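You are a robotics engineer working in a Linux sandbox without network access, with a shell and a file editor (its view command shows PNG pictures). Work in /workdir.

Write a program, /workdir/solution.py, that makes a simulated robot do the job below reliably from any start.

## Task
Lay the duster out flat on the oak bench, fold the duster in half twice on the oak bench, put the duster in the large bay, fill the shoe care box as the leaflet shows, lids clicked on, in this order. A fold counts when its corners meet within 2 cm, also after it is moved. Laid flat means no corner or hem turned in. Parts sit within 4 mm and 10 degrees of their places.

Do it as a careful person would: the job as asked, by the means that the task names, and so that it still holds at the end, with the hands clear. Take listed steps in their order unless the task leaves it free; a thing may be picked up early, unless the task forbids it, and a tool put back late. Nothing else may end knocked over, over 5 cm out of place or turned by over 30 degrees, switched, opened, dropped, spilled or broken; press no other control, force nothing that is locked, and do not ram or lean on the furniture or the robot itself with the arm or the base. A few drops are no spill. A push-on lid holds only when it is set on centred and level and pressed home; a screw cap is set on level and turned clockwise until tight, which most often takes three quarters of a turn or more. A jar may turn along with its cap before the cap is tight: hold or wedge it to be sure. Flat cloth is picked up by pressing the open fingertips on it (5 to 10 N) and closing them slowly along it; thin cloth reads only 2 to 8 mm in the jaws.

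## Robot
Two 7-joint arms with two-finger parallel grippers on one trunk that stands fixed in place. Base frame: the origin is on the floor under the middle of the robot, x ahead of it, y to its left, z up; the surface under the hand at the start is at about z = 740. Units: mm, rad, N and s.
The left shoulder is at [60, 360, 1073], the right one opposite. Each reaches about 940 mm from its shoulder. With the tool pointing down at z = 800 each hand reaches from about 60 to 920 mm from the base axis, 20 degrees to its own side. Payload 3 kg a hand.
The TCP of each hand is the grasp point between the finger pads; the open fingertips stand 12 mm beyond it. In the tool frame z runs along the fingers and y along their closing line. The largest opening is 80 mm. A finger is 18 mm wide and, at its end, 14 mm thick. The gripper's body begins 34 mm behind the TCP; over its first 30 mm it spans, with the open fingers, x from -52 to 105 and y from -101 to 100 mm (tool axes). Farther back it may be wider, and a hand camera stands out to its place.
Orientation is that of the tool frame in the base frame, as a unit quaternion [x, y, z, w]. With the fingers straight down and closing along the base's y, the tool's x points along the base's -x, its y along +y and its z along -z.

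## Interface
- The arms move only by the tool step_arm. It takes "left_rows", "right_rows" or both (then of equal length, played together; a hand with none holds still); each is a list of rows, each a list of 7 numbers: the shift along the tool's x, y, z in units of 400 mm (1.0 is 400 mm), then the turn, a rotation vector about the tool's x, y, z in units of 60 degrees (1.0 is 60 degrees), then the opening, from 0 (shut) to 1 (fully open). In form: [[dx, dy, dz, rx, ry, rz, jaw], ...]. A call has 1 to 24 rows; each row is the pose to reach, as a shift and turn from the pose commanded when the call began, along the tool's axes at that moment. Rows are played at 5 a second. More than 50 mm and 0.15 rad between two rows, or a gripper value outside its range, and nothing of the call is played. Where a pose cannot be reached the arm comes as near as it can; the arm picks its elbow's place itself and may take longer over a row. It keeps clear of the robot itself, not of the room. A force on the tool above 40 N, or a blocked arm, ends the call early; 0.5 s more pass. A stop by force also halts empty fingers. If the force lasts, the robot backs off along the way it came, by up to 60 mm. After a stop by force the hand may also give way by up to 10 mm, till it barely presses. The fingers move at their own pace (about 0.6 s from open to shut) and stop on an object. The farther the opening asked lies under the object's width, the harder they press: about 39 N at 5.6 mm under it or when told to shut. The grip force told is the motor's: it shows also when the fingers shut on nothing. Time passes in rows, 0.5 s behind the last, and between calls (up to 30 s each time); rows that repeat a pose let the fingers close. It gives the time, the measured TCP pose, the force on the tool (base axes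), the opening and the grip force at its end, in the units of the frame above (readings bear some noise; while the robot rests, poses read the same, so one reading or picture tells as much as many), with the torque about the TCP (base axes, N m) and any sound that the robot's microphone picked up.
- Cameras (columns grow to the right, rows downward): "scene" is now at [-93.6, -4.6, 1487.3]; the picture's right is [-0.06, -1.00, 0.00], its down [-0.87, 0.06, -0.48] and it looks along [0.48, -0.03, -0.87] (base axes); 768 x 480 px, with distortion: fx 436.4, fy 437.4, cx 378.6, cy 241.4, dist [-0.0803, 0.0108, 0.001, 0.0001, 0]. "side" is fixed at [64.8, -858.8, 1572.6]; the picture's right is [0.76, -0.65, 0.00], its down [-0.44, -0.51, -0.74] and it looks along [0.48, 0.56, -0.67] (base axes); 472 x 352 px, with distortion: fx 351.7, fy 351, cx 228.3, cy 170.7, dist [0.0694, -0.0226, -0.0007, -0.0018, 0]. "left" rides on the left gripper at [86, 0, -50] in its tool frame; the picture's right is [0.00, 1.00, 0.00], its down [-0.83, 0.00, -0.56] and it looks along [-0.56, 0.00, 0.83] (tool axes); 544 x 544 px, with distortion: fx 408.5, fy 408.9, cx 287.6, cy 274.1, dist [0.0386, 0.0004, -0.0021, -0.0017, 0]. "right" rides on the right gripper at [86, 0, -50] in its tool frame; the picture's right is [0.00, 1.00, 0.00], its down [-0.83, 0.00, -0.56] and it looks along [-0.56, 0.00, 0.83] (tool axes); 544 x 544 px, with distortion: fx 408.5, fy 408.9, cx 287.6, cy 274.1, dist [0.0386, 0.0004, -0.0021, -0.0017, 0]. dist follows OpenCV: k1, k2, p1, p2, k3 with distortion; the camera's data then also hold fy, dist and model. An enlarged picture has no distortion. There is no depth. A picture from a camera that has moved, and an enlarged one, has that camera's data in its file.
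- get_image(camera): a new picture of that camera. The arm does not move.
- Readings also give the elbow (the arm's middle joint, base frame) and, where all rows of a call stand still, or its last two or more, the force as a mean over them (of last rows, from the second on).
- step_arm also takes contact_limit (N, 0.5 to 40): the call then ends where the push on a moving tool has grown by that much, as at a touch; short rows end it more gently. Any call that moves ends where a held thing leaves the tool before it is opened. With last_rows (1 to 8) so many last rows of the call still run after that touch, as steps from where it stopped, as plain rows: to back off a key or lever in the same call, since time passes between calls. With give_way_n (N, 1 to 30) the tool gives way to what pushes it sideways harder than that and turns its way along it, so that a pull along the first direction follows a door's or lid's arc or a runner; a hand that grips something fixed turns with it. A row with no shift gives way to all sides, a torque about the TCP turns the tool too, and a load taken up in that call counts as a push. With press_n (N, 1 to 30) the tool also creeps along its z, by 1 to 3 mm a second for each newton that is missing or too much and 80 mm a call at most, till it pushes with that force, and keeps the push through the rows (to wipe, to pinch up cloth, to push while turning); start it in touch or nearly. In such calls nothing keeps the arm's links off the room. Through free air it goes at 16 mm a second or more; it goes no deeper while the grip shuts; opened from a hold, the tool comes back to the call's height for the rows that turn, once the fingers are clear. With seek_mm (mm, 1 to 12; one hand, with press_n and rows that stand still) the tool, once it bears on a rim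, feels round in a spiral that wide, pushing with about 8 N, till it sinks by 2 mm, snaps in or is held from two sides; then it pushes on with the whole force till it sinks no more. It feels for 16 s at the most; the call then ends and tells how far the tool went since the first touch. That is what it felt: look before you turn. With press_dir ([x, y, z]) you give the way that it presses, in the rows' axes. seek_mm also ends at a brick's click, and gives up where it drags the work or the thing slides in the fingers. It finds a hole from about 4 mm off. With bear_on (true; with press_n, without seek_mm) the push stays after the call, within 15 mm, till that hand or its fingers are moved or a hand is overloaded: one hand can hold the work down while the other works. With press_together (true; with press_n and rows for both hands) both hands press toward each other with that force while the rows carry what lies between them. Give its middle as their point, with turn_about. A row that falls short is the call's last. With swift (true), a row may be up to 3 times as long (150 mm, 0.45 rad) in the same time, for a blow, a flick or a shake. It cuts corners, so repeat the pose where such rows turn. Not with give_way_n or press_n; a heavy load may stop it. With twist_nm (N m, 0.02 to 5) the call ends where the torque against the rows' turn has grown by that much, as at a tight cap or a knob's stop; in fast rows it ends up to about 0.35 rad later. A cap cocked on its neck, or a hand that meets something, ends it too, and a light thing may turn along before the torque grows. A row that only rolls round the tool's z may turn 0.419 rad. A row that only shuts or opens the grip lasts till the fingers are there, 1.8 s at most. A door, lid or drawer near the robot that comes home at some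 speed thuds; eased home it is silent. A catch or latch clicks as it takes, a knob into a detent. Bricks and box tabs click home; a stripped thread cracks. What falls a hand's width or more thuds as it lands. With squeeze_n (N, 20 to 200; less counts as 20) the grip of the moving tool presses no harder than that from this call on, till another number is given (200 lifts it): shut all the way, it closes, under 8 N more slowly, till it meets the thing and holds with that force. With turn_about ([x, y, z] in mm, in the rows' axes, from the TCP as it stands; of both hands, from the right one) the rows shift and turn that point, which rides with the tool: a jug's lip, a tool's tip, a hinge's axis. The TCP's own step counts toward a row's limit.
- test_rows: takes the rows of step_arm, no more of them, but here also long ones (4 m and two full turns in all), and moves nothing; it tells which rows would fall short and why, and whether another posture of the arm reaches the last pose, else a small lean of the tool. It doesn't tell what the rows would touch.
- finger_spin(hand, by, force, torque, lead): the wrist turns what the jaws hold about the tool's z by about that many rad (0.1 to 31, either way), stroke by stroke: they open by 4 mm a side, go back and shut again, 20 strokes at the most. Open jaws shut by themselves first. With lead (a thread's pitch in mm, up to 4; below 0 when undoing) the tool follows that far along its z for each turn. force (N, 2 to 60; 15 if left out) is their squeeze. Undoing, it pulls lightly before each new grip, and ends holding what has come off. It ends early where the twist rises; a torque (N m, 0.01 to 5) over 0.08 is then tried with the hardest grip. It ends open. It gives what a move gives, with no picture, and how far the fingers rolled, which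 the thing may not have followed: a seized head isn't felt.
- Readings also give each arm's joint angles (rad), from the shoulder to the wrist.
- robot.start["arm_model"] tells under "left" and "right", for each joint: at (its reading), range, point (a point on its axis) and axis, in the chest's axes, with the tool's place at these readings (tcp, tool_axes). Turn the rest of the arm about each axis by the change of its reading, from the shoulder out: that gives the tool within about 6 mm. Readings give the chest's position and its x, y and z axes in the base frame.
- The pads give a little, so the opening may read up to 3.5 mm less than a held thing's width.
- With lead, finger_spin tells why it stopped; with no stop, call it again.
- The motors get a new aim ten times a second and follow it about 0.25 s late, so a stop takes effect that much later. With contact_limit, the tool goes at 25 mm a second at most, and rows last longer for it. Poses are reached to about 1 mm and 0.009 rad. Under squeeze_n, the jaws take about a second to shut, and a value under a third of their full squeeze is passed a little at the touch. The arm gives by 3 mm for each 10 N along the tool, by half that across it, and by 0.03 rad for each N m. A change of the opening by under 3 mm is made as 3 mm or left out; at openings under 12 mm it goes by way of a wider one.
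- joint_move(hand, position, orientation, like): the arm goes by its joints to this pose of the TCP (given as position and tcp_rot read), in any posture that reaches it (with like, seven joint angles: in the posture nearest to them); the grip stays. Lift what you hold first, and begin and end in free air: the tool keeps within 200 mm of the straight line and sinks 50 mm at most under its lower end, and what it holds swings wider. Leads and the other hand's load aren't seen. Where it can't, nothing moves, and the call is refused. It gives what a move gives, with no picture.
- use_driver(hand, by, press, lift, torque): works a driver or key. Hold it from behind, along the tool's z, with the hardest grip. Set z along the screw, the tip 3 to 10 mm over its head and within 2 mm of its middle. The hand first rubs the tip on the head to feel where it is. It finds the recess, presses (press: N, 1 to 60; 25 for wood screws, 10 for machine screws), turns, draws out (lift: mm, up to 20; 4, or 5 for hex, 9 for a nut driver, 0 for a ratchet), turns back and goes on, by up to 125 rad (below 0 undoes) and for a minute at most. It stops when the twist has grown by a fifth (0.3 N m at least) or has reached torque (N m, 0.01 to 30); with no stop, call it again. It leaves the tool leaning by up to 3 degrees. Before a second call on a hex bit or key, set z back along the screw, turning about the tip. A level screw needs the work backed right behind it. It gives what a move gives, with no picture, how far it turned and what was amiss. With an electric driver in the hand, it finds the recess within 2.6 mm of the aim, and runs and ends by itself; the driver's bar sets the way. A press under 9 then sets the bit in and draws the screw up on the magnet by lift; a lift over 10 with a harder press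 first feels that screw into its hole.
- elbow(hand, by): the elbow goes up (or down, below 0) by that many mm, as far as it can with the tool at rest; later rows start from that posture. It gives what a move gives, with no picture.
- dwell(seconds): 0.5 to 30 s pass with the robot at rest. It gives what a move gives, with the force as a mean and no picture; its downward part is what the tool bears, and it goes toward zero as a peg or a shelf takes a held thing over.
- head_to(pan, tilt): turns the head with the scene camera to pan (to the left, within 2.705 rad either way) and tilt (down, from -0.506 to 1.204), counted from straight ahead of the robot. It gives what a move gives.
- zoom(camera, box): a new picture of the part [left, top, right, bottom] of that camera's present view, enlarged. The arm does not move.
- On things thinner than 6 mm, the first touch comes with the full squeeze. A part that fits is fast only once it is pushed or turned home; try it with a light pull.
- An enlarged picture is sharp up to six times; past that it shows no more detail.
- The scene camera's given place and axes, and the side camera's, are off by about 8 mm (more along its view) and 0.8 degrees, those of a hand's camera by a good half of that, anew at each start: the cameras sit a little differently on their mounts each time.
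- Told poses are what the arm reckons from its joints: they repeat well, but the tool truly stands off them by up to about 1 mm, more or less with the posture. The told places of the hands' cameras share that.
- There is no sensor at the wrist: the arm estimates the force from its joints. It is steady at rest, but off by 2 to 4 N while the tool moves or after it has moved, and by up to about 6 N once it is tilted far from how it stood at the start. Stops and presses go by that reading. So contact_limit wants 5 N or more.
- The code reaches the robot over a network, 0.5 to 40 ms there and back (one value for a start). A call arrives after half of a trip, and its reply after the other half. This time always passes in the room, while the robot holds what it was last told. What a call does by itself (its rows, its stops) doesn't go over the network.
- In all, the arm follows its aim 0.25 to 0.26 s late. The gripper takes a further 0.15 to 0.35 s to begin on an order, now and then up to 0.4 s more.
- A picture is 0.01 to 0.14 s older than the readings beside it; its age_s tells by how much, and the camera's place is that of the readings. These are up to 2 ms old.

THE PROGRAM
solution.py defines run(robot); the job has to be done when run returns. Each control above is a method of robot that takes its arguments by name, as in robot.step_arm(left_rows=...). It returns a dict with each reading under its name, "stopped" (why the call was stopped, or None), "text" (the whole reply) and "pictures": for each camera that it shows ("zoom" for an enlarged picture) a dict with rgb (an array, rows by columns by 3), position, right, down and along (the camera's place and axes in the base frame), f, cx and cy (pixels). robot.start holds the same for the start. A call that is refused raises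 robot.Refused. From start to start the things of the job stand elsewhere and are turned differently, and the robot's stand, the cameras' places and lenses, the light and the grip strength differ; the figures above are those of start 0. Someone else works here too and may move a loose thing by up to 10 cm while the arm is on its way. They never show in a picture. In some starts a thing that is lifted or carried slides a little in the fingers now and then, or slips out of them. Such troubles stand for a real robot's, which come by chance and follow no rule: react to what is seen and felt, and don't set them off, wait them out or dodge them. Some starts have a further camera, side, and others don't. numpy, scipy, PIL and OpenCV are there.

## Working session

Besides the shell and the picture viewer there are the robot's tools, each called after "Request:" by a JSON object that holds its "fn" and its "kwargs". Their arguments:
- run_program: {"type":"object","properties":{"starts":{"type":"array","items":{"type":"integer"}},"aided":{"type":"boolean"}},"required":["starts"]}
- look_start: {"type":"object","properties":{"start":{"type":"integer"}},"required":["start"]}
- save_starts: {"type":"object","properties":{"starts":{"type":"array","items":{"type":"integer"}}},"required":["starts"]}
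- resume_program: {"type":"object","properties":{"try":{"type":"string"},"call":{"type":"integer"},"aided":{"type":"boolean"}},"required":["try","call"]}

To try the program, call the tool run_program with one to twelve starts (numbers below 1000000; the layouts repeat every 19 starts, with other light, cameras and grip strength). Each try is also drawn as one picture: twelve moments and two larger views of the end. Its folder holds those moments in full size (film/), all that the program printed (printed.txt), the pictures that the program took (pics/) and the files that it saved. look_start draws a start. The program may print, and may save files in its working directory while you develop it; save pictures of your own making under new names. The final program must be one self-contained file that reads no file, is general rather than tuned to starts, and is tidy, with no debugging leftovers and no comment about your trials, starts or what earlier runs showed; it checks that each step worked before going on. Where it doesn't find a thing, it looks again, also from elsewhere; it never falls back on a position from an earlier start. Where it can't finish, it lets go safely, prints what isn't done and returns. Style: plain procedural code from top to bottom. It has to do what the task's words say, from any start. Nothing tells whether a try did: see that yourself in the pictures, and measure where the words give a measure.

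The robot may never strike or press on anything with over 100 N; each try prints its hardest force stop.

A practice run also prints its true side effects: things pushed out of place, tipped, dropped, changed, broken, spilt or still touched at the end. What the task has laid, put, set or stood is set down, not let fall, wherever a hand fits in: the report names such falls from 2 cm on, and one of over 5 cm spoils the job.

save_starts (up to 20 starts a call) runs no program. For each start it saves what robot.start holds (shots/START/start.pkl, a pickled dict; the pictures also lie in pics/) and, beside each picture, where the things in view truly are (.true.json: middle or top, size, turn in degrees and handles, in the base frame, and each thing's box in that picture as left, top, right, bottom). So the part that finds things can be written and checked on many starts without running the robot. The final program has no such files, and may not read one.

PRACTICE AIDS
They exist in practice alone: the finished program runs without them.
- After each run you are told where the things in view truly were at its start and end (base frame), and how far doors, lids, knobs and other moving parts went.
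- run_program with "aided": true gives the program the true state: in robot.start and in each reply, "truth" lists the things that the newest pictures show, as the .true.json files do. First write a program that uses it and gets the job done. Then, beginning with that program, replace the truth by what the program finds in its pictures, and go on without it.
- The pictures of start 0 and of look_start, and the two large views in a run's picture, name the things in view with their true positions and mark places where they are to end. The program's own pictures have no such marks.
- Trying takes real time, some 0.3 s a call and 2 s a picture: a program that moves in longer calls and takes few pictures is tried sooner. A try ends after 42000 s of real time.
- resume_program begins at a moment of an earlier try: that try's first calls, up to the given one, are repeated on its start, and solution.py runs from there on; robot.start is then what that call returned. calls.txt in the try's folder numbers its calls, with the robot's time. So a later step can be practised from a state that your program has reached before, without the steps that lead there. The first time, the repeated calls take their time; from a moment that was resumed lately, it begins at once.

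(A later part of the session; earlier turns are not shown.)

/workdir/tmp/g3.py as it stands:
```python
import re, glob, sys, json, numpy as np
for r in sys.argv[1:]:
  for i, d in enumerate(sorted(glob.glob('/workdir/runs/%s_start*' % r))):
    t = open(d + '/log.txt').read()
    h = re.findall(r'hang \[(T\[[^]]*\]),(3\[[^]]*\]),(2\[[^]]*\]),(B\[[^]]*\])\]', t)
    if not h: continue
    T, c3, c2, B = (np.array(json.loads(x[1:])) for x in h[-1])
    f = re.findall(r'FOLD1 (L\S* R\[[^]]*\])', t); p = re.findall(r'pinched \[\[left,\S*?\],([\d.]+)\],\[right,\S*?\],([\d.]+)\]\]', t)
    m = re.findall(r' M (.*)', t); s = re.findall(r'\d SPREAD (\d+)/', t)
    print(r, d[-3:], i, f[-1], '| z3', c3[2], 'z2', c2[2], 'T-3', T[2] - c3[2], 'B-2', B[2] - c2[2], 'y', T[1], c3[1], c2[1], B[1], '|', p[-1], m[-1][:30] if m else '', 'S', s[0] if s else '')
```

Request:
{"fn": "run_program", "kwargs": {"starts": [513,514,515,516,517,518,519,520,522,524,525,528], "aided": true}}

```text
start 513: the program ran to its end; ended at 186 s after 137 calls; force stops 4, the hardest at 77 N; side effects: none; picture: runs/070_start513/film.png
truly, at the start (base frame, mm): duster middle [439.0, -38.0, 758.0], its own corners [[504.0, -127.0, 757.0], [449.0, -74.0, 741.0], [364.0, -21.0, 741.0], [402.0, -136.0, 746.0]], 27% lying open; oak bench top [645.0, -62.0, 740.0], turned -90.0 degrees; large bay top [488.0, -406.0, 748.0], turned -96.0 degrees; shoe care box middle [550.0, -412.0, 758.0], turned -96.0 degrees; polish tin middle [471.0, 247.0, 755.0], turned -94.0 degrees; polish tin middle [482.0, 397.0, 755.0], turned -94.0 degrees; polish tin middle [476.0, 322.0, 755.0], turned -94.0 degrees; polish dauber middle [692.0, 326.0, 790.0], turned -94.0 degrees; polish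 dauber middle [697.0, 386.0, 790.0], turned -94.0 degrees; shining brush middle [631.0, 270.0, 763.0], turned -94.0 degrees; polish lid middle [561.0, 316.0, 750.0], turned -94.0 degrees; polish lid middle [555.0, 241.0, 750.0], turned -94.0 degrees; polish lid middle [567.0, 390.0, 750.0], turned -94.0 degrees; polish tray middle [576.0, 315.0, 756.0], turned -94.0 degrees; shoe care leaflet middle [775.0, -62.0, 873.0], turned -90.0 degrees
truly, at the end (base frame, mm): duster middle [590.0, 273.0, 774.0], its own corners [[451.0, 233.0, 771.0], [603.0, 107.0, 741.0], [679.0, 273.0, 770.0], [623.0, 323.0, 790.0]], 48% lying open; oak bench top [645.0, -62.0, 740.0], turned -90.0 degrees; large bay top [488.0, -406.0, 748.0], turned -96.0 degrees; shoe care box middle [550.0, -412.0, 758.0], turned -96.0 degrees; polish tin middle [474.0, 248.0, 755.0], turned -93.0 degrees; polish tin middle [483.0, 397.0, 755.0], turned -93.0 degrees; polish tin middle [479.0, 323.0, 755.0], turned -93.0 degrees; polish dauber middle [695.0, 330.0, 790.0], turned -92.0 degrees; polish dauber middle [698.0, 390.0, 790.0], turned -93.0 degrees; shining brush middle [634.0, 273.0, 763.0], turned -93.0 degrees; polish lid middle [564.0, 318.0, 750.0], turned -93.0 degrees; polish lid middle [559.0, 243.0, 750.0], turned -93.0 degrees; polish lid middle [568.0, 393.0, 750.0], turned -93.0 degrees; polish tray middle [578.0, 317.0, 756.0], turned -93.0 degrees; yellow t-shirt middle [742.0, 549.0, 772.0], its own corners (two of the hem, then the upper outer ends) [[821.0, 553.0, 741.0], [749.0, 545.0, 741.0], [693.0, 648.0, 741.0], [796.0, 472.0, 741.0]], the middle of its top edge [658.0, 572.0, 745.0], 20% lying open

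start 514: the program ran to its end; ended at 246 s after 156 calls; force stops 0; side effects: none; picture: runs/070_start514/film.png
truly, at the start (base frame, mm): duster middle [539.0, -138.0, 758.0], its own corners [[604.0, -227.0, 757.0], [549.0, -174.0, 741.0], [464.0, -121.0, 741.0], [502.0, -236.0, 746.0]], 27% lying open; oak bench top [745.0, -162.0, 740.0], turned -90.0 degrees; large bay top [546.0, -499.0, 748.0], turned -82.0 degrees; shoe care box middle [608.0, -490.0, 758.0], turned -82.0 degrees; polish tin middle [563.0, 116.0, 755.0], turned -91.0 degrees; polish tin middle [564.0, 266.0, 755.0], turned -91.0 degrees; polish tin middle [564.0, 191.0, 755.0], turned -91.0 degrees; polish dauber middle [779.0, 209.0, 790.0], turned -91.0 degrees; polish dauber middle [779.0, 269.0, 790.0], turned -91.0 degrees; shining brush middle [721.0, 149.0, 763.0], turned -91.0 degrees; polish lid middle [649.0, 190.0, 750.0], turned -91.0 degrees; polish lid middle [648.0, 115.0, 750.0], turned -91.0 degrees; polish lid middle [649.0, 265.0, 750.0], turned -91.0 degrees; polish tray middle [664.0, 190.0, 756.0], turned -91.0 degrees; shoe care leaflet middle [884.0, -172.0, 873.0], turned -92.0 degrees
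truly, at the end (base frame, mm): duster middle [546.0, -499.0, 752.0], its own corners [[469.0, -440.0, 750.0], [471.0, -440.0, 749.0], [466.0, -439.0, 753.0], [469.0, -439.0, 752.0]], 26% lying open; oak bench top [745.0, -162.0, 740.0], turned -90.0 degrees; large bay top [546.0, -499.0, 748.0], turned -82.0 degrees; shoe care box middle [608.0, -490.0, 758.0], turned -82.0 degrees; polish tin middle [563.0, 116.0, 755.0], turned -91.0 degrees; polish tin middle [564.0, 266.0, 755.0], turned -91.0 degrees; polish tin middle [564.0, 191.0, 755.0], turned -91.0 degrees; polish dauber middle [779.0, 209.0, 790.0], turned -91.0 degrees; polish dauber middle [779.0, 269.0, 790.0], turned -91.0 degrees; shining brush middle [721.0, 149.0, 763.0], turned -91.0 degrees; polish lid middle [649.0, 190.0, 750.0], turned -91.0 degrees; polish lid middle [648.0, 115.0, 750.0], turned -91.0 degrees; polish lid middle [649.0, 265.0, 750.0], turned -91.0 degrees; polish tray middle [664.0, 190.0, 756.0], turned -91.0 degrees

start 515: the program ran to its end; ended at 233 s after 152 calls; force stops 0; side effects: none; picture: runs/070_start515/film.png
truly, at the start (base frame, mm): duster middle [539.0, 62.0, 758.0], its own corners [[604.0, -27.0, 757.0], [549.0, 26.0, 741.0], [464.0, 79.0, 741.0], [502.0, -36.0, 746.0]], 27% lying open; oak bench top [745.0, 38.0, 740.0], turned -90.0 degrees; large bay top [617.0, -260.0, 748.0], turned -98.0 degrees; shoe care box middle [679.0, -268.0, 758.0], turned -98.0 degrees; polish tin middle [560.0, 293.0, 755.0], turned -90.0 degrees; polish tin middle [560.0, 443.0, 755.0], turned -90.0 degrees; polish tin middle [560.0, 368.0, 755.0], turned -90.0 degrees; polish dauber middle [775.0, 388.0, 790.0], turned -90.0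 degrees; polish dauber middle [775.0, 448.0, 790.0], turned -90.0 degrees; shining brush middle [718.0, 328.0, 763.0], turned -90.0 degrees; polish lid middle [645.0, 368.0, 750.0], turned -90.0 degrees; polish lid middle [645.0, 293.0, 750.0], turned -90.0 degrees; polish lid middle [645.0, 443.0, 750.0], turned -90.0 degrees; polish tray middle [660.0, 368.0, 756.0], turned -90.0 degrees
truly, at the end (base frame, mm): duster middle [622.0, -259.0, 751.0], its own corners [[564.0, -174.0, 749.0], [560.0, -186.0, 749.0], [562.0, -187.0, 755.0], [574.0, -173.0, 752.0]], 27% lying open; oak bench top [745.0, 38.0, 740.0], turned -90.0 degrees; large bay top [617.0, -260.0, 748.0], turned -98.0 degrees; shoe care box middle [679.0, -268.0, 758.0], turned -98.0 degrees; polish tin middle [560.0, 293.0, 755.0], turned -90.0 degrees; polish tin middle [560.0, 443.0, 755.0], turned -90.0 degrees; polish tin middle [560.0, 368.0, 755.0], turned -90.0 degrees; polish dauber middle [775.0, 388.0, 790.0], turned -90.0 degrees; polish dauber middle [775.0, 448.0, 790.0], turned -90.0 degrees; shining brush middle [718.0, 328.0, 763.0], turned -90.0 degrees; polish lid middle [645.0, 368.0, 750.0], turned -90.0 degrees; polish lid middle [645.0, 293.0, 750.0], turned -90.0 degrees; polish lid middle [645.0, 443.0, 750.0], turned -90.0 degrees; polish tray middle [660.0, 368.0, 756.0], turned -90.0 degrees

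start 516: the program ran to its end; ended at 231 s after 151 calls; force stops 0; side effects: none; picture: runs/070_start516/film.png
truly, at the start (base frame, mm): duster middle [539.0, -38.0, 758.0], its own corners [[604.0, -127.0, 757.0], [549.0, -74.0, 741.0], [464.0, -21.0, 741.0], [502.0, -136.0, 746.0]], 27% lying open; oak bench top [745.0, -62.0, 740.0], turned -90.0 degrees; large bay top [568.0, -354.0, 748.0], turned -105.0 degrees; shoe care box middle [629.0, -370.0, 758.0], turned -105.0 degrees; polish tin middle [574.0, 218.0, 755.0], turned -91.0 degrees; polish tin middle [576.0, 368.0, 755.0], turned -91.0 degrees; polish tin middle [575.0, 293.0, 755.0], turned -91.0 degrees; polish dauber middle [790.0, 310.0, 790.0], turned -91.0 degrees; polish dauber middle [791.0, 370.0, 790.0], turned -91.0 degrees; shining brush middle [733.0, 251.0, 763.0], turned -91.0 degrees; polish lid middle [660.0, 292.0, 750.0], turned -91.0 degrees; polish lid middle [659.0, 217.0, 750.0], turned -91.0 degrees; polish lid middle [661.0, 367.0, 750.0], turned -91.0 degrees; polish tray middle [675.0, 292.0, 756.0], turned -91.0 degrees
truly, at the end (base frame, mm): duster middle [569.0, -359.0, 752.0], its own corners [[521.0, -273.0, 753.0], [519.0, -276.0, 749.0], [523.0, -274.0, 756.0], [524.0, -273.0, 755.0]], 26% lying open; oak bench top [745.0, -62.0, 740.0], turned -90.0 degrees; large bay top [568.0, -354.0, 748.0], turned -105.0 degrees; shoe care box middle [629.0, -370.0, 758.0], turned -105.0 degrees; polish tin middle [574.0, 218.0, 755.0], turned -91.0 degrees; polish tin middle [576.0, 368.0, 755.0], turned -91.0 degrees; polish tin middle [575.0, 293.0, 755.0], turned -91.0 degrees; polish dauber middle [790.0, 310.0, 790.0], turned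 -91.0 degrees; polish dauber middle [791.0, 370.0, 790.0], turned -91.0 degrees; shining brush middle [733.0, 251.0, 763.0], turned -91.0 degrees; polish lid middle [660.0, 292.0, 750.0], turned -91.0 degrees; polish lid middle [659.0, 217.0, 750.0], turned -91.0 degrees; polish lid middle [661.0, 367.0, 750.0], turned -91.0 degrees; polish tray middle [675.0, 292.0, 756.0], turned -91.0 degrees

start 517: the program ran to its end; ended at 232 s after 150 calls; force stops 0; side effects: none; picture: runs/070_start517/film.png
truly, at the start (base frame, mm): duster middle [489.0, 12.0, 758.0], its own corners [[554.0, -77.0, 757.0], [499.0, -24.0, 741.0], [414.0, 29.0, 741.0], [452.0, -86.0, 746.0]], 27% lying open; oak bench top [695.0, -12.0, 740.0], turned -90.0 degrees; large bay top [537.0, -342.0, 748.0], turned -97.0 degrees; shoe care box middle [599.0, -350.0, 758.0], turned -97.0 degrees; polish tin middle [510.0, 244.0, 755.0], turned -90.0 degrees; polish tin middle [510.0, 394.0, 755.0], turned -90.0 degrees; polish tin middle [510.0, 319.0, 755.0], turned -90.0 degrees; polish dauber middle [725.0, 339.0, 790.0], turned -90.0 degrees; polish dauber middle [725.0, 399.0, 790.0], turned -90.0 degrees; shining brush middle [668.0, 279.0, 763.0], turned -90.0 degrees; polish lid middle [595.0, 319.0, 750.0], turned -90.0 degrees; polish lid middle [595.0, 244.0, 750.0], turned -90.0 degrees; polish lid middle [595.0, 394.0, 750.0], turned -90.0 degrees; polish tray middle [610.0, 319.0, 756.0], turned -90.0 degrees; shoe care leaflet middle [825.0, -12.0, 873.0], turned -90.0 degrees
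truly, at the end (base frame, mm): duster middle [537.0, -344.0, 752.0], its own corners [[476.0, -265.0, 751.0], [478.0, -269.0, 749.0], [476.0, -268.0, 753.0], [479.0, -265.0, 753.0]], 26% lying open; oak bench top [695.0, -12.0, 740.0], turned -90.0 degrees; large bay top [537.0, -342.0, 748.0], turned -97.0 degrees; shoe care box middle [599.0, -350.0, 758.0], turned -97.0 degrees; polish tin middle [510.0, 244.0, 755.0], turned -90.0 degrees; polish tin middle [510.0, 394.0, 755.0], turned -90.0 degrees; polish tin middle [510.0, 319.0, 755.0], turned -90.0 degrees; polish dauber middle [725.0, 339.0, 790.0], turned -90.0 degrees; polish dauber middle [725.0, 399.0, 790.0], turned -90.0 degrees; shining brush middle [668.0, 279.0, 763.0], turned -90.0 degrees; polish lid middle [595.0, 319.0, 750.0], turned -90.0 degrees; polish lid middle [595.0, 244.0, 750.0], turned -90.0 degrees; polish lid middle [595.0, 394.0, 750.0], turned -90.0 degrees; polish tray middle [610.0, 319.0, 756.0], turned -90.0 degrees

start 518: the program ran to its end; ended at 242 s after 148 calls; force stops 0; side effects: none; picture: runs/070_start518/film.png
truly, at the start (base frame, mm): duster middle [489.0, 62.0, 758.0], its own corners [[554.0, -27.0, 757.0], [499.0, 26.0, 741.0], [414.0, 79.0, 741.0], [452.0, -36.0, 746.0]], 27% lying open; oak bench top [695.0, 38.0, 740.0], turned -90.0 degrees; large bay top [540.0, -303.0, 748.0], turned -97.0 degrees; shoe care box middle [602.0, -311.0, 758.0], turned -97.0 degrees; polish tin middle [507.0, 316.0, 755.0], turned -95.0 degrees; polish tin middle [520.0, 466.0, 755.0], turned -95.0 degrees; polish tin middle [513.0, 391.0, 755.0], turned -95.0 degrees; polish dauber middle [729.0, 392.0, 790.0], turned -95.0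 degrees; polish dauber middle [734.0, 452.0, 790.0], turned -95.0 degrees; shining brush middle [667.0, 338.0, 763.0], turned -95.0 degrees; polish lid middle [598.0, 384.0, 750.0], turned -95.0 degrees; polish lid middle [591.0, 309.0, 750.0], turned -95.0 degrees; polish lid middle [605.0, 458.0, 750.0], turned -95.0 degrees; polish tray middle [613.0, 382.0, 756.0], turned -95.0 degrees; shoe care leaflet middle [825.0, 38.0, 873.0], turned -90.0 degrees
truly, at the end (base frame, mm): duster middle [542.0, -304.0, 752.0], its own corners [[481.0, -228.0, 750.0], [484.0, -229.0, 749.0], [483.0, -226.0, 755.0], [483.0, -226.0, 752.0]], 26% lying open; oak bench top [695.0, 38.0, 740.0], turned -90.0 degrees; large bay top [540.0, -303.0, 748.0], turned -97.0 degrees; shoe care box middle [602.0, -311.0, 758.0], turned -97.0 degrees; polish tin middle [507.0, 316.0, 755.0], turned -95.0 degrees; polish tin middle [520.0, 466.0, 755.0], turned -95.0 degrees; polish tin middle [513.0, 391.0, 755.0], turned -95.0 degrees; polish dauber middle [729.0, 392.0, 790.0], turned -95.0 degrees; polish dauber middle [734.0, 452.0, 790.0], turned -95.0 degrees; shining brush middle [667.0, 338.0, 763.0], turned -95.0 degrees; polish lid middle [598.0, 384.0, 750.0], turned -95.0 degrees; polish lid middle [591.0, 309.0, 750.0], turned -95.0 degrees; polish lid middle [605.0, 458.0, 750.0], turned -95.0 degrees; polish tray middle [613.0, 382.0, 756.0], turned -95.0 degrees

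start 519: the program ran to its end; ended at 238 s after 150 calls; force stops 0; side effects: none; picture: runs/070_start519/film.png
truly, at the start (base frame, mm): duster middle [439.0, 12.0, 758.0], its own corners [[504.0, -77.0, 757.0], [449.0, -24.0, 741.0], [364.0, 29.0, 741.0], [402.0, -86.0, 746.0]], 27% lying open; oak bench top [645.0, -12.0, 740.0], turned -90.0 degrees; large bay top [481.0, -314.0, 748.0], turned -121.0 degrees; shoe care box middle [535.0, -346.0, 758.0], turned -121.0 degrees; polish tin middle [474.0, 269.0, 755.0], turned -90.0 degrees; polish tin middle [473.0, 419.0, 755.0], turned -90.0 degrees; polish tin middle [473.0, 344.0, 755.0], turned -90.0 degrees; polish dauber middle [688.0, 366.0, 790.0], turned -90.0 degrees; polish dauber middle [688.0, 426.0, 790.0], turned -90.0 degrees; shining brush middle [632.0, 305.0, 763.0], turned -90.0 degrees; polish lid middle [558.0, 344.0, 750.0], turned -90.0 degrees; polish lid middle [559.0, 269.0, 750.0], turned -90.0 degrees; polish lid middle [558.0, 419.0, 750.0], turned -90.0 degrees; polish tray middle [573.0, 345.0, 756.0], turned -90.0 degrees; shoe care leaflet middle [775.0, -12.0, 873.0], turned -90.0 degrees
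truly, at the end (base frame, mm): duster middle [483.0, -313.0, 752.0], its own corners [[453.0, -218.0, 752.0], [452.0, -222.0, 749.0], [453.0, -223.0, 756.0], [459.0, -219.0, 754.0]], 27% lying open; oak bench top [645.0, -12.0, 740.0], turned -90.0 degrees; large bay top [481.0, -314.0, 748.0], turned -121.0 degrees; shoe care box middle [535.0, -346.0, 758.0], turned -121.0 degrees; polish tin middle [474.0, 269.0, 755.0], turned -90.0 degrees; polish tin middle [473.0, 419.0, 755.0], turned -90.0 degrees; polish tin middle [473.0, 344.0, 755.0], turned -90.0 degrees; polish dauber middle [688.0, 366.0, 790.0], turned -90.0 degrees; polish dauber middle [688.0, 426.0, 790.0], turned -90.0 degrees; shining brush middle [632.0, 305.0, 763.0], turned -90.0 degrees; polish lid middle [558.0, 344.0, 750.0], turned -90.0 degrees; polish lid middle [559.0, 269.0, 750.0], turned -90.0 degrees; polish lid middle [558.0, 419.0, 750.0], turned -90.0 degrees; polish tray middle [573.0, 345.0, 756.0], turned -90.0 degrees; yellow t-shirt middle [742.0, 599.0, 772.0], its own corners (two of the hem, then the upper outer ends) [[821.0, 603.0, 741.0], [749.0, 595.0, 741.0], [693.0, 698.0, 741.0], [796.0, 522.0, 741.0]], the middle of its top edge [658.0, 622.0, 745.0], 20% lying open

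start 520: the program ran to its end; ended at 225 s after 148 calls; force stops 0; side effects: none; picture: runs/070_start520/film.png
truly, at the start (base frame, mm): duster middle [439.0, -38.0, 758.0], its own corners [[504.0, -127.0, 757.0], [449.0, -74.0, 741.0], [364.0, -21.0, 741.0], [402.0, -136.0, 746.0]], 27% lying open; oak bench top [645.0, -62.0, 740.0], turned -90.0 degrees; large bay top [466.0, -317.0, 748.0], turned -117.0 degrees; shoe care box middle [522.0, -346.0, 758.0], turned -117.0 degrees; polish tin middle [493.0, 231.0, 755.0], turned -91.0 degrees; polish tin middle [494.0, 381.0, 755.0], turned -91.0 degrees; polish tin middle [493.0, 306.0, 755.0], turned -91.0 degrees; polish dauber middle [709.0, 323.0, 790.0], turned -91.0 degrees; polish dauber middle [709.0, 383.0, 790.0], turned -91.0 degrees; shining brush middle [651.0, 264.0, 763.0], turned -91.0 degrees; polish lid middle [578.0, 305.0, 750.0], turned -91.0 degrees; polish lid middle [578.0, 230.0, 750.0], turned -91.0 degrees; polish lid middle [579.0, 380.0, 750.0], turned -91.0 degrees; polish tray middle [593.0, 305.0, 756.0], turned -91.0 degrees; shoe care leaflet middle [781.0, -58.0, 873.0], turned -90.0 degrees; yellow t-shirt middle [742.0, 549.0, 772.0], its own corners (two of the hem, then the upper outer ends) [[821.0, 553.0, 741.0], [749.0, 545.0, 741.0], [693.0, 647.0, 741.0], [797.0, 472.0, 741.0]], the middle of its top edge [658.0, 571.0, 745.0], 20% lying open
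truly, at the end (base frame, mm): duster middle [466.0, -317.0, 752.0], its own corners [[435.0, -223.0, 751.0], [433.0, -227.0, 749.0], [430.0, -226.0, 756.0], [438.0, -224.0, 753.0]], 27% lying open; oak bench top [645.0, -62.0, 740.0], turned -90.0 degrees; large bay top [466.0, -317.0, 748.0], turned -117.0 degrees; shoe care box middle [522.0, -346.0, 758.0], turned -117.0 degrees; polish tin middle [493.0, 231.0, 755.0], turned -91.0 degrees; polish tin middle [494.0, 381.0, 755.0], turned -91.0 degrees; polish tin middle [493.0, 306.0, 755.0], turned -91.0 degrees; polish dauber middle [709.0, 323.0, 790.0], turned -91.0 degrees; polish dauber middle [709.0, 383.0, 790.0], turned -91.0 degrees; shining brush middle [651.0, 264.0, 763.0], turned -91.0 degrees; polish lid middle [578.0, 305.0, 750.0], turned -91.0 degrees; polish lid middle [578.0, 230.0, 750.0], turned -91.0 degrees; polish lid middle [579.0, 380.0, 750.0], turned -91.0 degrees; polish tray middle [593.0, 305.0, 756.0], turned -91.0 degrees; yellow t-shirt middle [742.0, 549.0, 772.0], its own corners (two of the hem, then the upper outer ends) [[821.0, 553.0, 741.0], [749.0, 545.0, 741.0], [693.0, 647.0, 741.0], [797.0, 472.0, 741.0]], the middle of its top edge [658.0, 571.0, 745.0], 20% lying open

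start 522: the program ran to its end; ended at 235 s after 151 calls; force stops 1, the hardest at 40 N; side effects: none; picture: runs/070_start522/film.png
truly, at the start (base frame, mm): duster middle [489.0, 62.0, 758.0], its own corners [[554.0, -27.0, 757.0], [499.0, 26.0, 741.0], [414.0, 79.0, 741.0], [452.0, -36.0, 746.0]], 27% lying open; oak bench top [695.0, 38.0, 740.0], turned -90.0 degrees; large bay top [555.0, -264.0, 748.0], turned -121.0 degrees; shoe care box middle [609.0, -296.0, 758.0], turned -121.0 degrees; polish tin middle [538.0, 334.0, 755.0], turned -93.0 degrees; polish tin middle [546.0, 484.0, 755.0], turned -93.0 degrees; polish tin middle [542.0, 409.0, 755.0], turned -93.0 degrees; polish dauber middle [758.0, 418.0, 790.0], turned -93.0 degrees; polish dauber middle [761.0, 478.0, 790.0], turned -93.0 degrees; shining brush middle [698.0, 361.0, 763.0], turned -93.0 degrees; polish lid middle [627.0, 405.0, 750.0], turned -93.0 degrees; polish lid middle [623.0, 330.0, 750.0], turned -93.0 degrees; polish lid middle [631.0, 480.0, 750.0], turned -93.0 degrees; polish tray middle [642.0, 404.0, 756.0], turned -93.0 degrees; shoe care leaflet middle [835.0, 43.0, 873.0], turned -90.0 degrees
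truly, at the end (base frame, mm): duster middle [561.0, -261.0, 752.0], its own corners [[536.0, -160.0, 749.0], [554.0, -185.0, 749.0], [529.0, -172.0, 752.0], [542.0, -163.0, 751.0]], 27% lying open; oak bench top [695.0, 38.0, 740.0], turned -90.0 degrees; large bay top [555.0, -264.0, 748.0], turned -121.0 degrees; shoe care box middle [609.0, -296.0, 758.0], turned -121.0 degrees; polish tin middle [538.0, 334.0, 755.0], turned -93.0 degrees; polish tin middle [546.0, 484.0, 755.0], turned -93.0 degrees; polish tin middle [542.0, 409.0, 755.0], turned -93.0 degrees; polish dauber middle [758.0, 418.0, 790.0], turned -93.0 degrees; polish dauber middle [761.0, 478.0, 790.0], turned -93.0 degrees; shining brush middle [698.0, 361.0, 763.0], turned -93.0 degrees; polish lid middle [627.0, 405.0, 750.0], turned -93.0 degrees; polish lid middle [623.0, 330.0, 750.0], turned -93.0 degrees; polish lid middle [631.0, 480.0, 750.0], turned -93.0 degrees; polish tray middle [642.0, 404.0, 756.0], turned -93.0 degrees

start 524: the program ran to its end; ended at 237 s after 150 calls; force stops 0; side effects: none; picture: runs/070_start524/film.png
truly, at the start (base frame, mm): duster middle [439.0, -88.0, 758.0], its own corners [[504.0, -177.0, 757.0], [449.0, -124.0, 741.0], [364.0, -71.0, 741.0], [402.0, -186.0, 746.0]], 27% lying open; oak bench top [645.0, -112.0, 740.0], turned -90.0 degrees; large bay top [478.0, -354.0, 748.0], turned -117.0 degrees; shoe care box middle [534.0, -382.0, 758.0], turned -117.0 degrees; polish tin middle [478.0, 170.0, 755.0], turned -87.0 degrees; polish tin middle [470.0, 319.0, 755.0], turned -87.0 degrees; polish tin middle [474.0, 245.0, 755.0], turned -87.0 degrees; polish dauber middle [688.0, 276.0, 790.0], turned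 -87.0 degrees; polish dauber middle [685.0, 336.0, 790.0], turned -87.0 degrees; shining brush middle [634.0, 213.0, 763.0], turned -87.0 degrees; polish lid middle [559.0, 249.0, 750.0], turned -87.0 degrees; polish lid middle [563.0, 174.0, 750.0], turned -87.0 degrees; polish lid middle [555.0, 324.0, 750.0], turned -87.0 degrees; polish tray middle [574.0, 250.0, 756.0], turned -87.0 degrees; shoe care leaflet middle [775.0, -112.0, 873.0], turned -90.0 degrees
truly, at the end (base frame, mm): duster middle [480.0, -355.0, 752.0], its own corners [[447.0, -263.0, 750.0], [445.0, -264.0, 749.0], [448.0, -263.0, 757.0], [449.0, -262.0, 751.0]], 26% lying open; oak bench top [645.0, -112.0, 740.0], turned -90.0 degrees; large bay top [478.0, -354.0, 748.0], turned -117.0 degrees; shoe care box middle [534.0, -382.0, 758.0], turned -117.0 degrees; polish tin middle [478.0, 170.0, 755.0], turned -87.0 degrees; polish tin middle [470.0, 319.0, 755.0], turned -87.0 degrees; polish tin middle [474.0, 245.0, 755.0], turned -87.0 degrees; polish dauber middle [688.0, 276.0, 790.0], turned -87.0 degrees; polish dauber middle [685.0, 336.0, 790.0], turned -87.0 degrees; shining brush middle [634.0, 213.0, 763.0], turned -87.0 degrees; polish lid middle [559.0, 249.0, 750.0], turned -87.0 degrees; polish lid middle [563.0, 174.0, 750.0], turned -87.0 degrees; polish lid middle [555.0, 324.0, 750.0], turned -87.0 degrees; polish tray middle [574.0, 250.0, 756.0], turned -87.0 degrees; yellow t-shirt middle [742.0, 499.0, 772.0], its own corners (two of the hem, then the upper outer ends) [[821.0, 503.0, 741.0], [749.0, 495.0, 741.0], [693.0, 598.0, 741.0], [797.0, 422.0, 741.0]], the middle of its top edge [658.0, 522.0, 745.0], 20% lying open; shoe care leaflet middle [775.0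, -112.0, 873.0], turned -90.0 degrees

start 525: the program ran to its end; ended at 262 s after 171 calls; force stops 1, the hardest at 40 N; side effects: none; picture: runs/070_start525/film.png
truly, at the start (base frame, mm): duster middle [439.0, -138.0, 758.0], its own corners [[504.0, -227.0, 757.0], [449.0, -174.0, 741.0], [364.0, -121.0, 741.0], [402.0, -236.0, 746.0]], 27% lying open; oak bench top [645.0, -162.0, 740.0], turned -90.0 degrees; large bay top [458.0, -450.0, 748.0], turned -115.0 degrees; shoe care box middle [515.0, -475.0, 758.0], turned -115.0 degrees; polish tin middle [458.0, 122.0, 755.0], turned -94.0 degrees; polish tin middle [469.0, 272.0, 755.0], turned -94.0 degrees; polish tin middle [464.0, 197.0, 755.0], turned -94.0 degrees; polish dauber middle [680.0, 201.0, 790.0], turned -94.0 degrees; polish dauber middle [684.0, 261.0, 790.0], turned -94.0 degrees; shining brush middle [618.0, 145.0, 763.0], turned -94.0 degrees; polish lid middle [549.0, 190.0, 750.0], turned -94.0 degrees; polish lid middle [543.0, 116.0, 750.0], turned -94.0 degrees; polish lid middle [554.0, 265.0, 750.0], turned -94.0 degrees; polish tray middle [563.0, 189.0, 756.0], turned -94.0 degrees; shoe care leaflet middle [788.0, -174.0, 873.0], turned -92.0 degrees
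truly, at the end (base frame, mm): duster middle [453.0, -433.0, 752.0], its own corners [[408.0, -342.0, 750.0], [409.0, -347.0, 749.0], [407.0, -349.0, 752.0], [425.0, -342.0, 751.0]], 27% lying open; oak bench top [645.0, -162.0, 740.0], turned -90.0 degrees; large bay top [458.0, -450.0, 748.0], turned -115.0 degrees; shoe care box middle [515.0, -475.0, 758.0], turned -115.0 degrees; polish tin middle [458.0, 122.0, 755.0], turned -94.0 degrees; polish tin middle [469.0, 272.0, 755.0], turned -94.0 degrees; polish tin middle [464.0, 197.0, 755.0], turned -94.0 degrees; polish dauber middle [680.0, 201.0, 790.0], turned -94.0 degrees; polish dauber middle [684.0, 261.0, 790.0], turned -94.0 degrees; shining brush middle [618.0, 145.0, 763.0], turned -94.0 degrees; polish lid middle [549.0, 190.0, 750.0], turned -94.0 degrees; polish lid middle [543.0, 116.0, 750.0], turned -94.0 degrees; polish lid middle [554.0, 265.0, 750.0], turned -94.0 degrees; yellow t-shirt middle [742.0, 449.0, 772.0], its own corners (two of the hem, then the upper outer ends) [[821.0, 453.0, 741.0], [749.0, 445.0, 741.0], [693.0, 548.0, 741.0], [797.0, 372.0, 741.0]], the middle of its top edge [658.0, 472.0, 745.0], 20% lying open; polish tray middle [563.0, 189.0, 756.0], turned -94.0 degrees; shoe care leaflet middle [788.0, -174.0, 873.0], turned -92.0 degrees

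start 528: the program ran to its end; ended at 229 s after 145 calls; force stops 0; side effects: none; picture: runs/070_start528/film.png
truly, at the start (base frame, mm): duster middle [589.0, 12.0, 758.0], its own corners [[654.0, -77.0, 757.0], [599.0, -24.0, 741.0], [514.0, 29.0, 741.0], [552.0, -86.0, 746.0]], 27% lying open; oak bench top [795.0, -12.0, 740.0], turned -90.0 degrees; large bay top [605.0, -251.0, 748.0], turned -112.0 degrees; shoe care box middle [663.0, -274.0, 758.0], turned -112.0 degrees; polish tin middle [608.0, 294.0, 755.0], turned -98.0 degrees; polish tin middle [629.0, 443.0, 755.0], turned -98.0 degrees; polish tin middle [619.0, 369.0, 755.0], turned -98.0 degrees; polish dauber middle [835.0, 358.0, 790.0], turned -98.0 degrees; polish dauber middle [843.0, 418.0, 790.0], turned -98.0 degrees; shining brush middle [770.0, 307.0, 763.0], turned -98.0 degrees; polish lid middle [703.0, 357.0, 750.0], turned -98.0 degrees; polish lid middle [693.0, 282.0, 750.0], turned -98.0 degrees; polish lid middle [714.0, 431.0, 750.0], turned -98.0 degrees
truly, at the end (base frame, mm): duster middle [608.0, -254.0, 752.0], its own corners [[572.0, -164.0, 752.0], [567.0, -167.0, 749.0], [569.0, -167.0, 758.0], [567.0, -164.0, 751.0]], 26% lying open; oak bench top [795.0, -12.0, 740.0], turned -90.0 degrees; large bay top [605.0, -251.0, 748.0], turned -112.0 degrees; shoe care box middle [663.0, -274.0, 758.0], turned -112.0 degrees; polish tin middle [608.0, 294.0, 755.0], turned -98.0 degrees; polish tin middle [629.0, 443.0, 755.0], turned -98.0 degrees; polish tin middle [619.0, 369.0, 755.0], turned -98.0 degrees; polish dauber middle [835.0, 358.0, 790.0], turned -98.0 degrees; polish dauber middle [843.0, 418.0, 790.0], turned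 -98.0 degrees; shining brush middle [770.0, 307.0, 763.0], turned -98.0 degrees; polish lid middle [703.0, 357.0, 750.0], turned -98.0 degrees; polish lid middle [693.0, 282.0, 750.0], turned -98.0 degrees; polish lid middle [714.0, 431.0, 750.0], turned -98.0 degrees; polish tray middle [718.0, 355.0, 756.0], turned -98.0 degrees
```

```bash
cd /workdir; python3 tmp/g2.py 070; python3 tmp/g3.py 070 | cut -c1-150
```

```text
513 0 trouble the duster is not in sight | trouble something is in the way of the fingers | PRINT Stopped the duster does not lie flat
514 1 L[2,7,12] R[3,-7,0] | LAN:10 [-6,-2],[4,-2],[3,2] | pr6.7 | REG:8 [-6,0],[-1,-2],[1,2] | LAN:8 [-6,1],[-1,-2],[1,2] | S8 [-6,-2],[0,-2],[0,1] y206 | p3.4 | bay6 [0,2],[1,-3],[1,0]
515 2 L[-6,2,14] R[-9,0,0] | LAN:25 [-18,-7],[-1,-1],[3,7] | pr3.4 | REG:25 [-18,-7],[1,1],[3,6] | LAN:30 [-14,27],[0,5],[3,12] | S30 [-13,27],[-1,6],[3,12] y178 | p2.0 | bay19 [-12,-2],[-13,0],[2,10]
516 3 L[-2,5,11] R[-2,1,1] | LAN:20 [-16,-6],[-3,1],[1,4] | pr5.1 | REG:20 [-16,-4],[-1,2],[2,3] | LAN:21 [-16,-2],[-1,4],[3,4] | S19 [-15,-5],[-2,4],[1,4] y192 | p3.6 | bay8 [-3,-1],[0,2],[1,3]
517 4 L[0,8,14] R[-4,5,4] | LAN:22 [-17,-9],[-5,-2],[1,4] | pr3.5 | REG:23 [-19,-4],[-9,1],[2,4] | LAN:36 [-8,35],[-10,2],[1,5] | S36 [-20,30],[-10,-2],[0,5] y200 | p4.9 | bay6 [-4,2],[-3,0],[0,3]
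518 5 L[2,10,13] R[-1,5,3] | LAN:12 [-5,2],[5,4],[5,0] | pr6.8 | REG:13 [-5,3],[6,3],[6,0] | LAN:13 [-4,4],[6,1],[5,-2] | S12 [-5,2],[5,3],[5,0] y199 | p5.4 | bay7 [-1,3],[2,2],[2,2]
519 6 L[-3,4,15] R[-4,2,1] | LAN:21 [-17,-6],[-1,3],[0,6] | pr3.7 | REG:21 [-17,-5],[-4,3],[1,6] | LAN:14 [-10,0],[-9,-2],[1,6] | S14 [-11,0],[-10,-1],[1,6] y182 | p3.0 | bay9 [-4,1],[-4,3],[2,6]
520 7 L[-3,7,12] R[-4,0,1] | LAN:21 [-16,-6],[-10,-9],[2,5] | pr6.9 | REG:22 [-18,-4],[-16,-7],[2,5] | LAN:22 [-17,-6],[-15,-9],[2,4] | S21 [-18,-7],[-15,-10],[1,4] y182 | p3.3 | bay9 [-4,0],[-5,-3],[0,3]
522 8 L[-5,3,12] R[-9,2,0] | LAN:22 [-19,-7],[-1,0],[0,4] | pr3.7 | REG:22 [-19,-5],[-3,2],[0,5] | LAN:32 [-14,29],[-6,3],[0,8] | S32 [-15,29],[-5,3],[0,8] y182 | p1.9 | bay31 [-12,28],[-14,0],[0,7]
524 9 L[-3,4,13] R[-7,10,6] | LAN:20 [-15,-5],[-2,6],[1,4] | pr3.8 | REG:19 [-16,-3],[-4,2],[2,3] | LAN:20 [-16,-4],[-3,1],[3,3] | S19 [-15,-7],[-4,0],[2,2] y192 | p3.0 | bay9 [-2,-1],[0,1],[2,1]
525 10 L[5,8,13] R[3,-10,0] | LAN:23 [-6,1],[5,6],[11,16] | pr4.1 | REG:25 [-7,1],[8,7],[13,16] | LAN:31 [9,30],[-2,6],[16,11] | S31 [-11,29],[-1,5],[9,18] y206 | p1.6 | bay19 [-4,3],[-7,2],[7,15]
528 11 L[-1,6,13] R[-5,8,7] | LAN:18 [-17,-7],[-6,-5],[-7,-9] | pr4.1 | REG:18 [-17,-4],[-4,-1],[-6,-5] | LAN:18 [-18,-2],[-5,1],[-6,-4] | S18 [-16,-8],[-5,-2],[-4,-7] y198 | p3.4 | bay9 [-5,-4],[-4,-2],[-2,-5]
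070 514 1 L[2,7,12] R[3,-7,0] | z3 37 z2 36 T-3 3 B-2 8 y -11 -18 -14 -25 | ('4.2', '4.8') true-est 1.1 S 8
070 515 2 L[-6,2,14] R[-9,0,0] | z3 36 z2 37 T-3 14 B-2 13 y -14 -16 -9 -21 | ('4.8', '4.4') true-est 3.2 S 30
070 516 3 L[-2,5,11] R[-2,1,1] | z3 35 z2 35 T-3 15 B-2 12 y -19 -23 -16 -23 | ('4.0', '4.9') true-est 0.46 S 21
070 517 4 L[0,8,14] R[-4,5,4] | z3 34 z2 38 T-3 17 B-2 15 y -12 -16 -9 -23 | ('3.8', '3.5') true-est 3.4 S 36
070 518 5 L[2,10,13] R[-1,5,3] | z3 44 z2 45 T-3 0 B-2 5 y -8 -22 -19 -16 | ('3.7', '4.8') true-est -0.48 S 13
070 519 6 L[-3,4,15] R[-4,2,1] | z3 46 z2 52 T-3 15 B-2 8 y -14 -22 -16 -22 | ('4.0', '4.6') true-est 1.7 S 14
070 520 7 L[-3,7,12] R[-4,0,1] | z3 34 z2 39 T-3 14 B-2 14 y -8 -12 -6 -20 | ('4.2', '3.9') true-est 3.0 S 22
070 522 8 L[-5,3,12] R[-9,2,0] | z3 39 z2 45 T-3 15 B-2 7 y -16 -22 -14 -22 | ('3.3', '4.1') true-est 2.4 S 32
070 524 9 L[-3,4,13] R[-7,10,6] | z3 43 z2 48 T-3 11 B-2 8 y -11 -14 -15 -14 | ('4.2', '4.6') true-est 4.5 S 20
070 525 10 L[5,8,13] R[3,-10,0] | z3 43 z2 42 T-3 0 B-2 11 y -12 -23 -8 -21 | ('3.9', '3.9') true-est 0.99 S 31
070 528 11 L[-1,6,13] R[-5,8,7] | z3 34 z2 44 T-3 17 B-2 2 y -13 -20 -25 -22 | ('4.1', '3.7') true-est 1.7 S 18
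```

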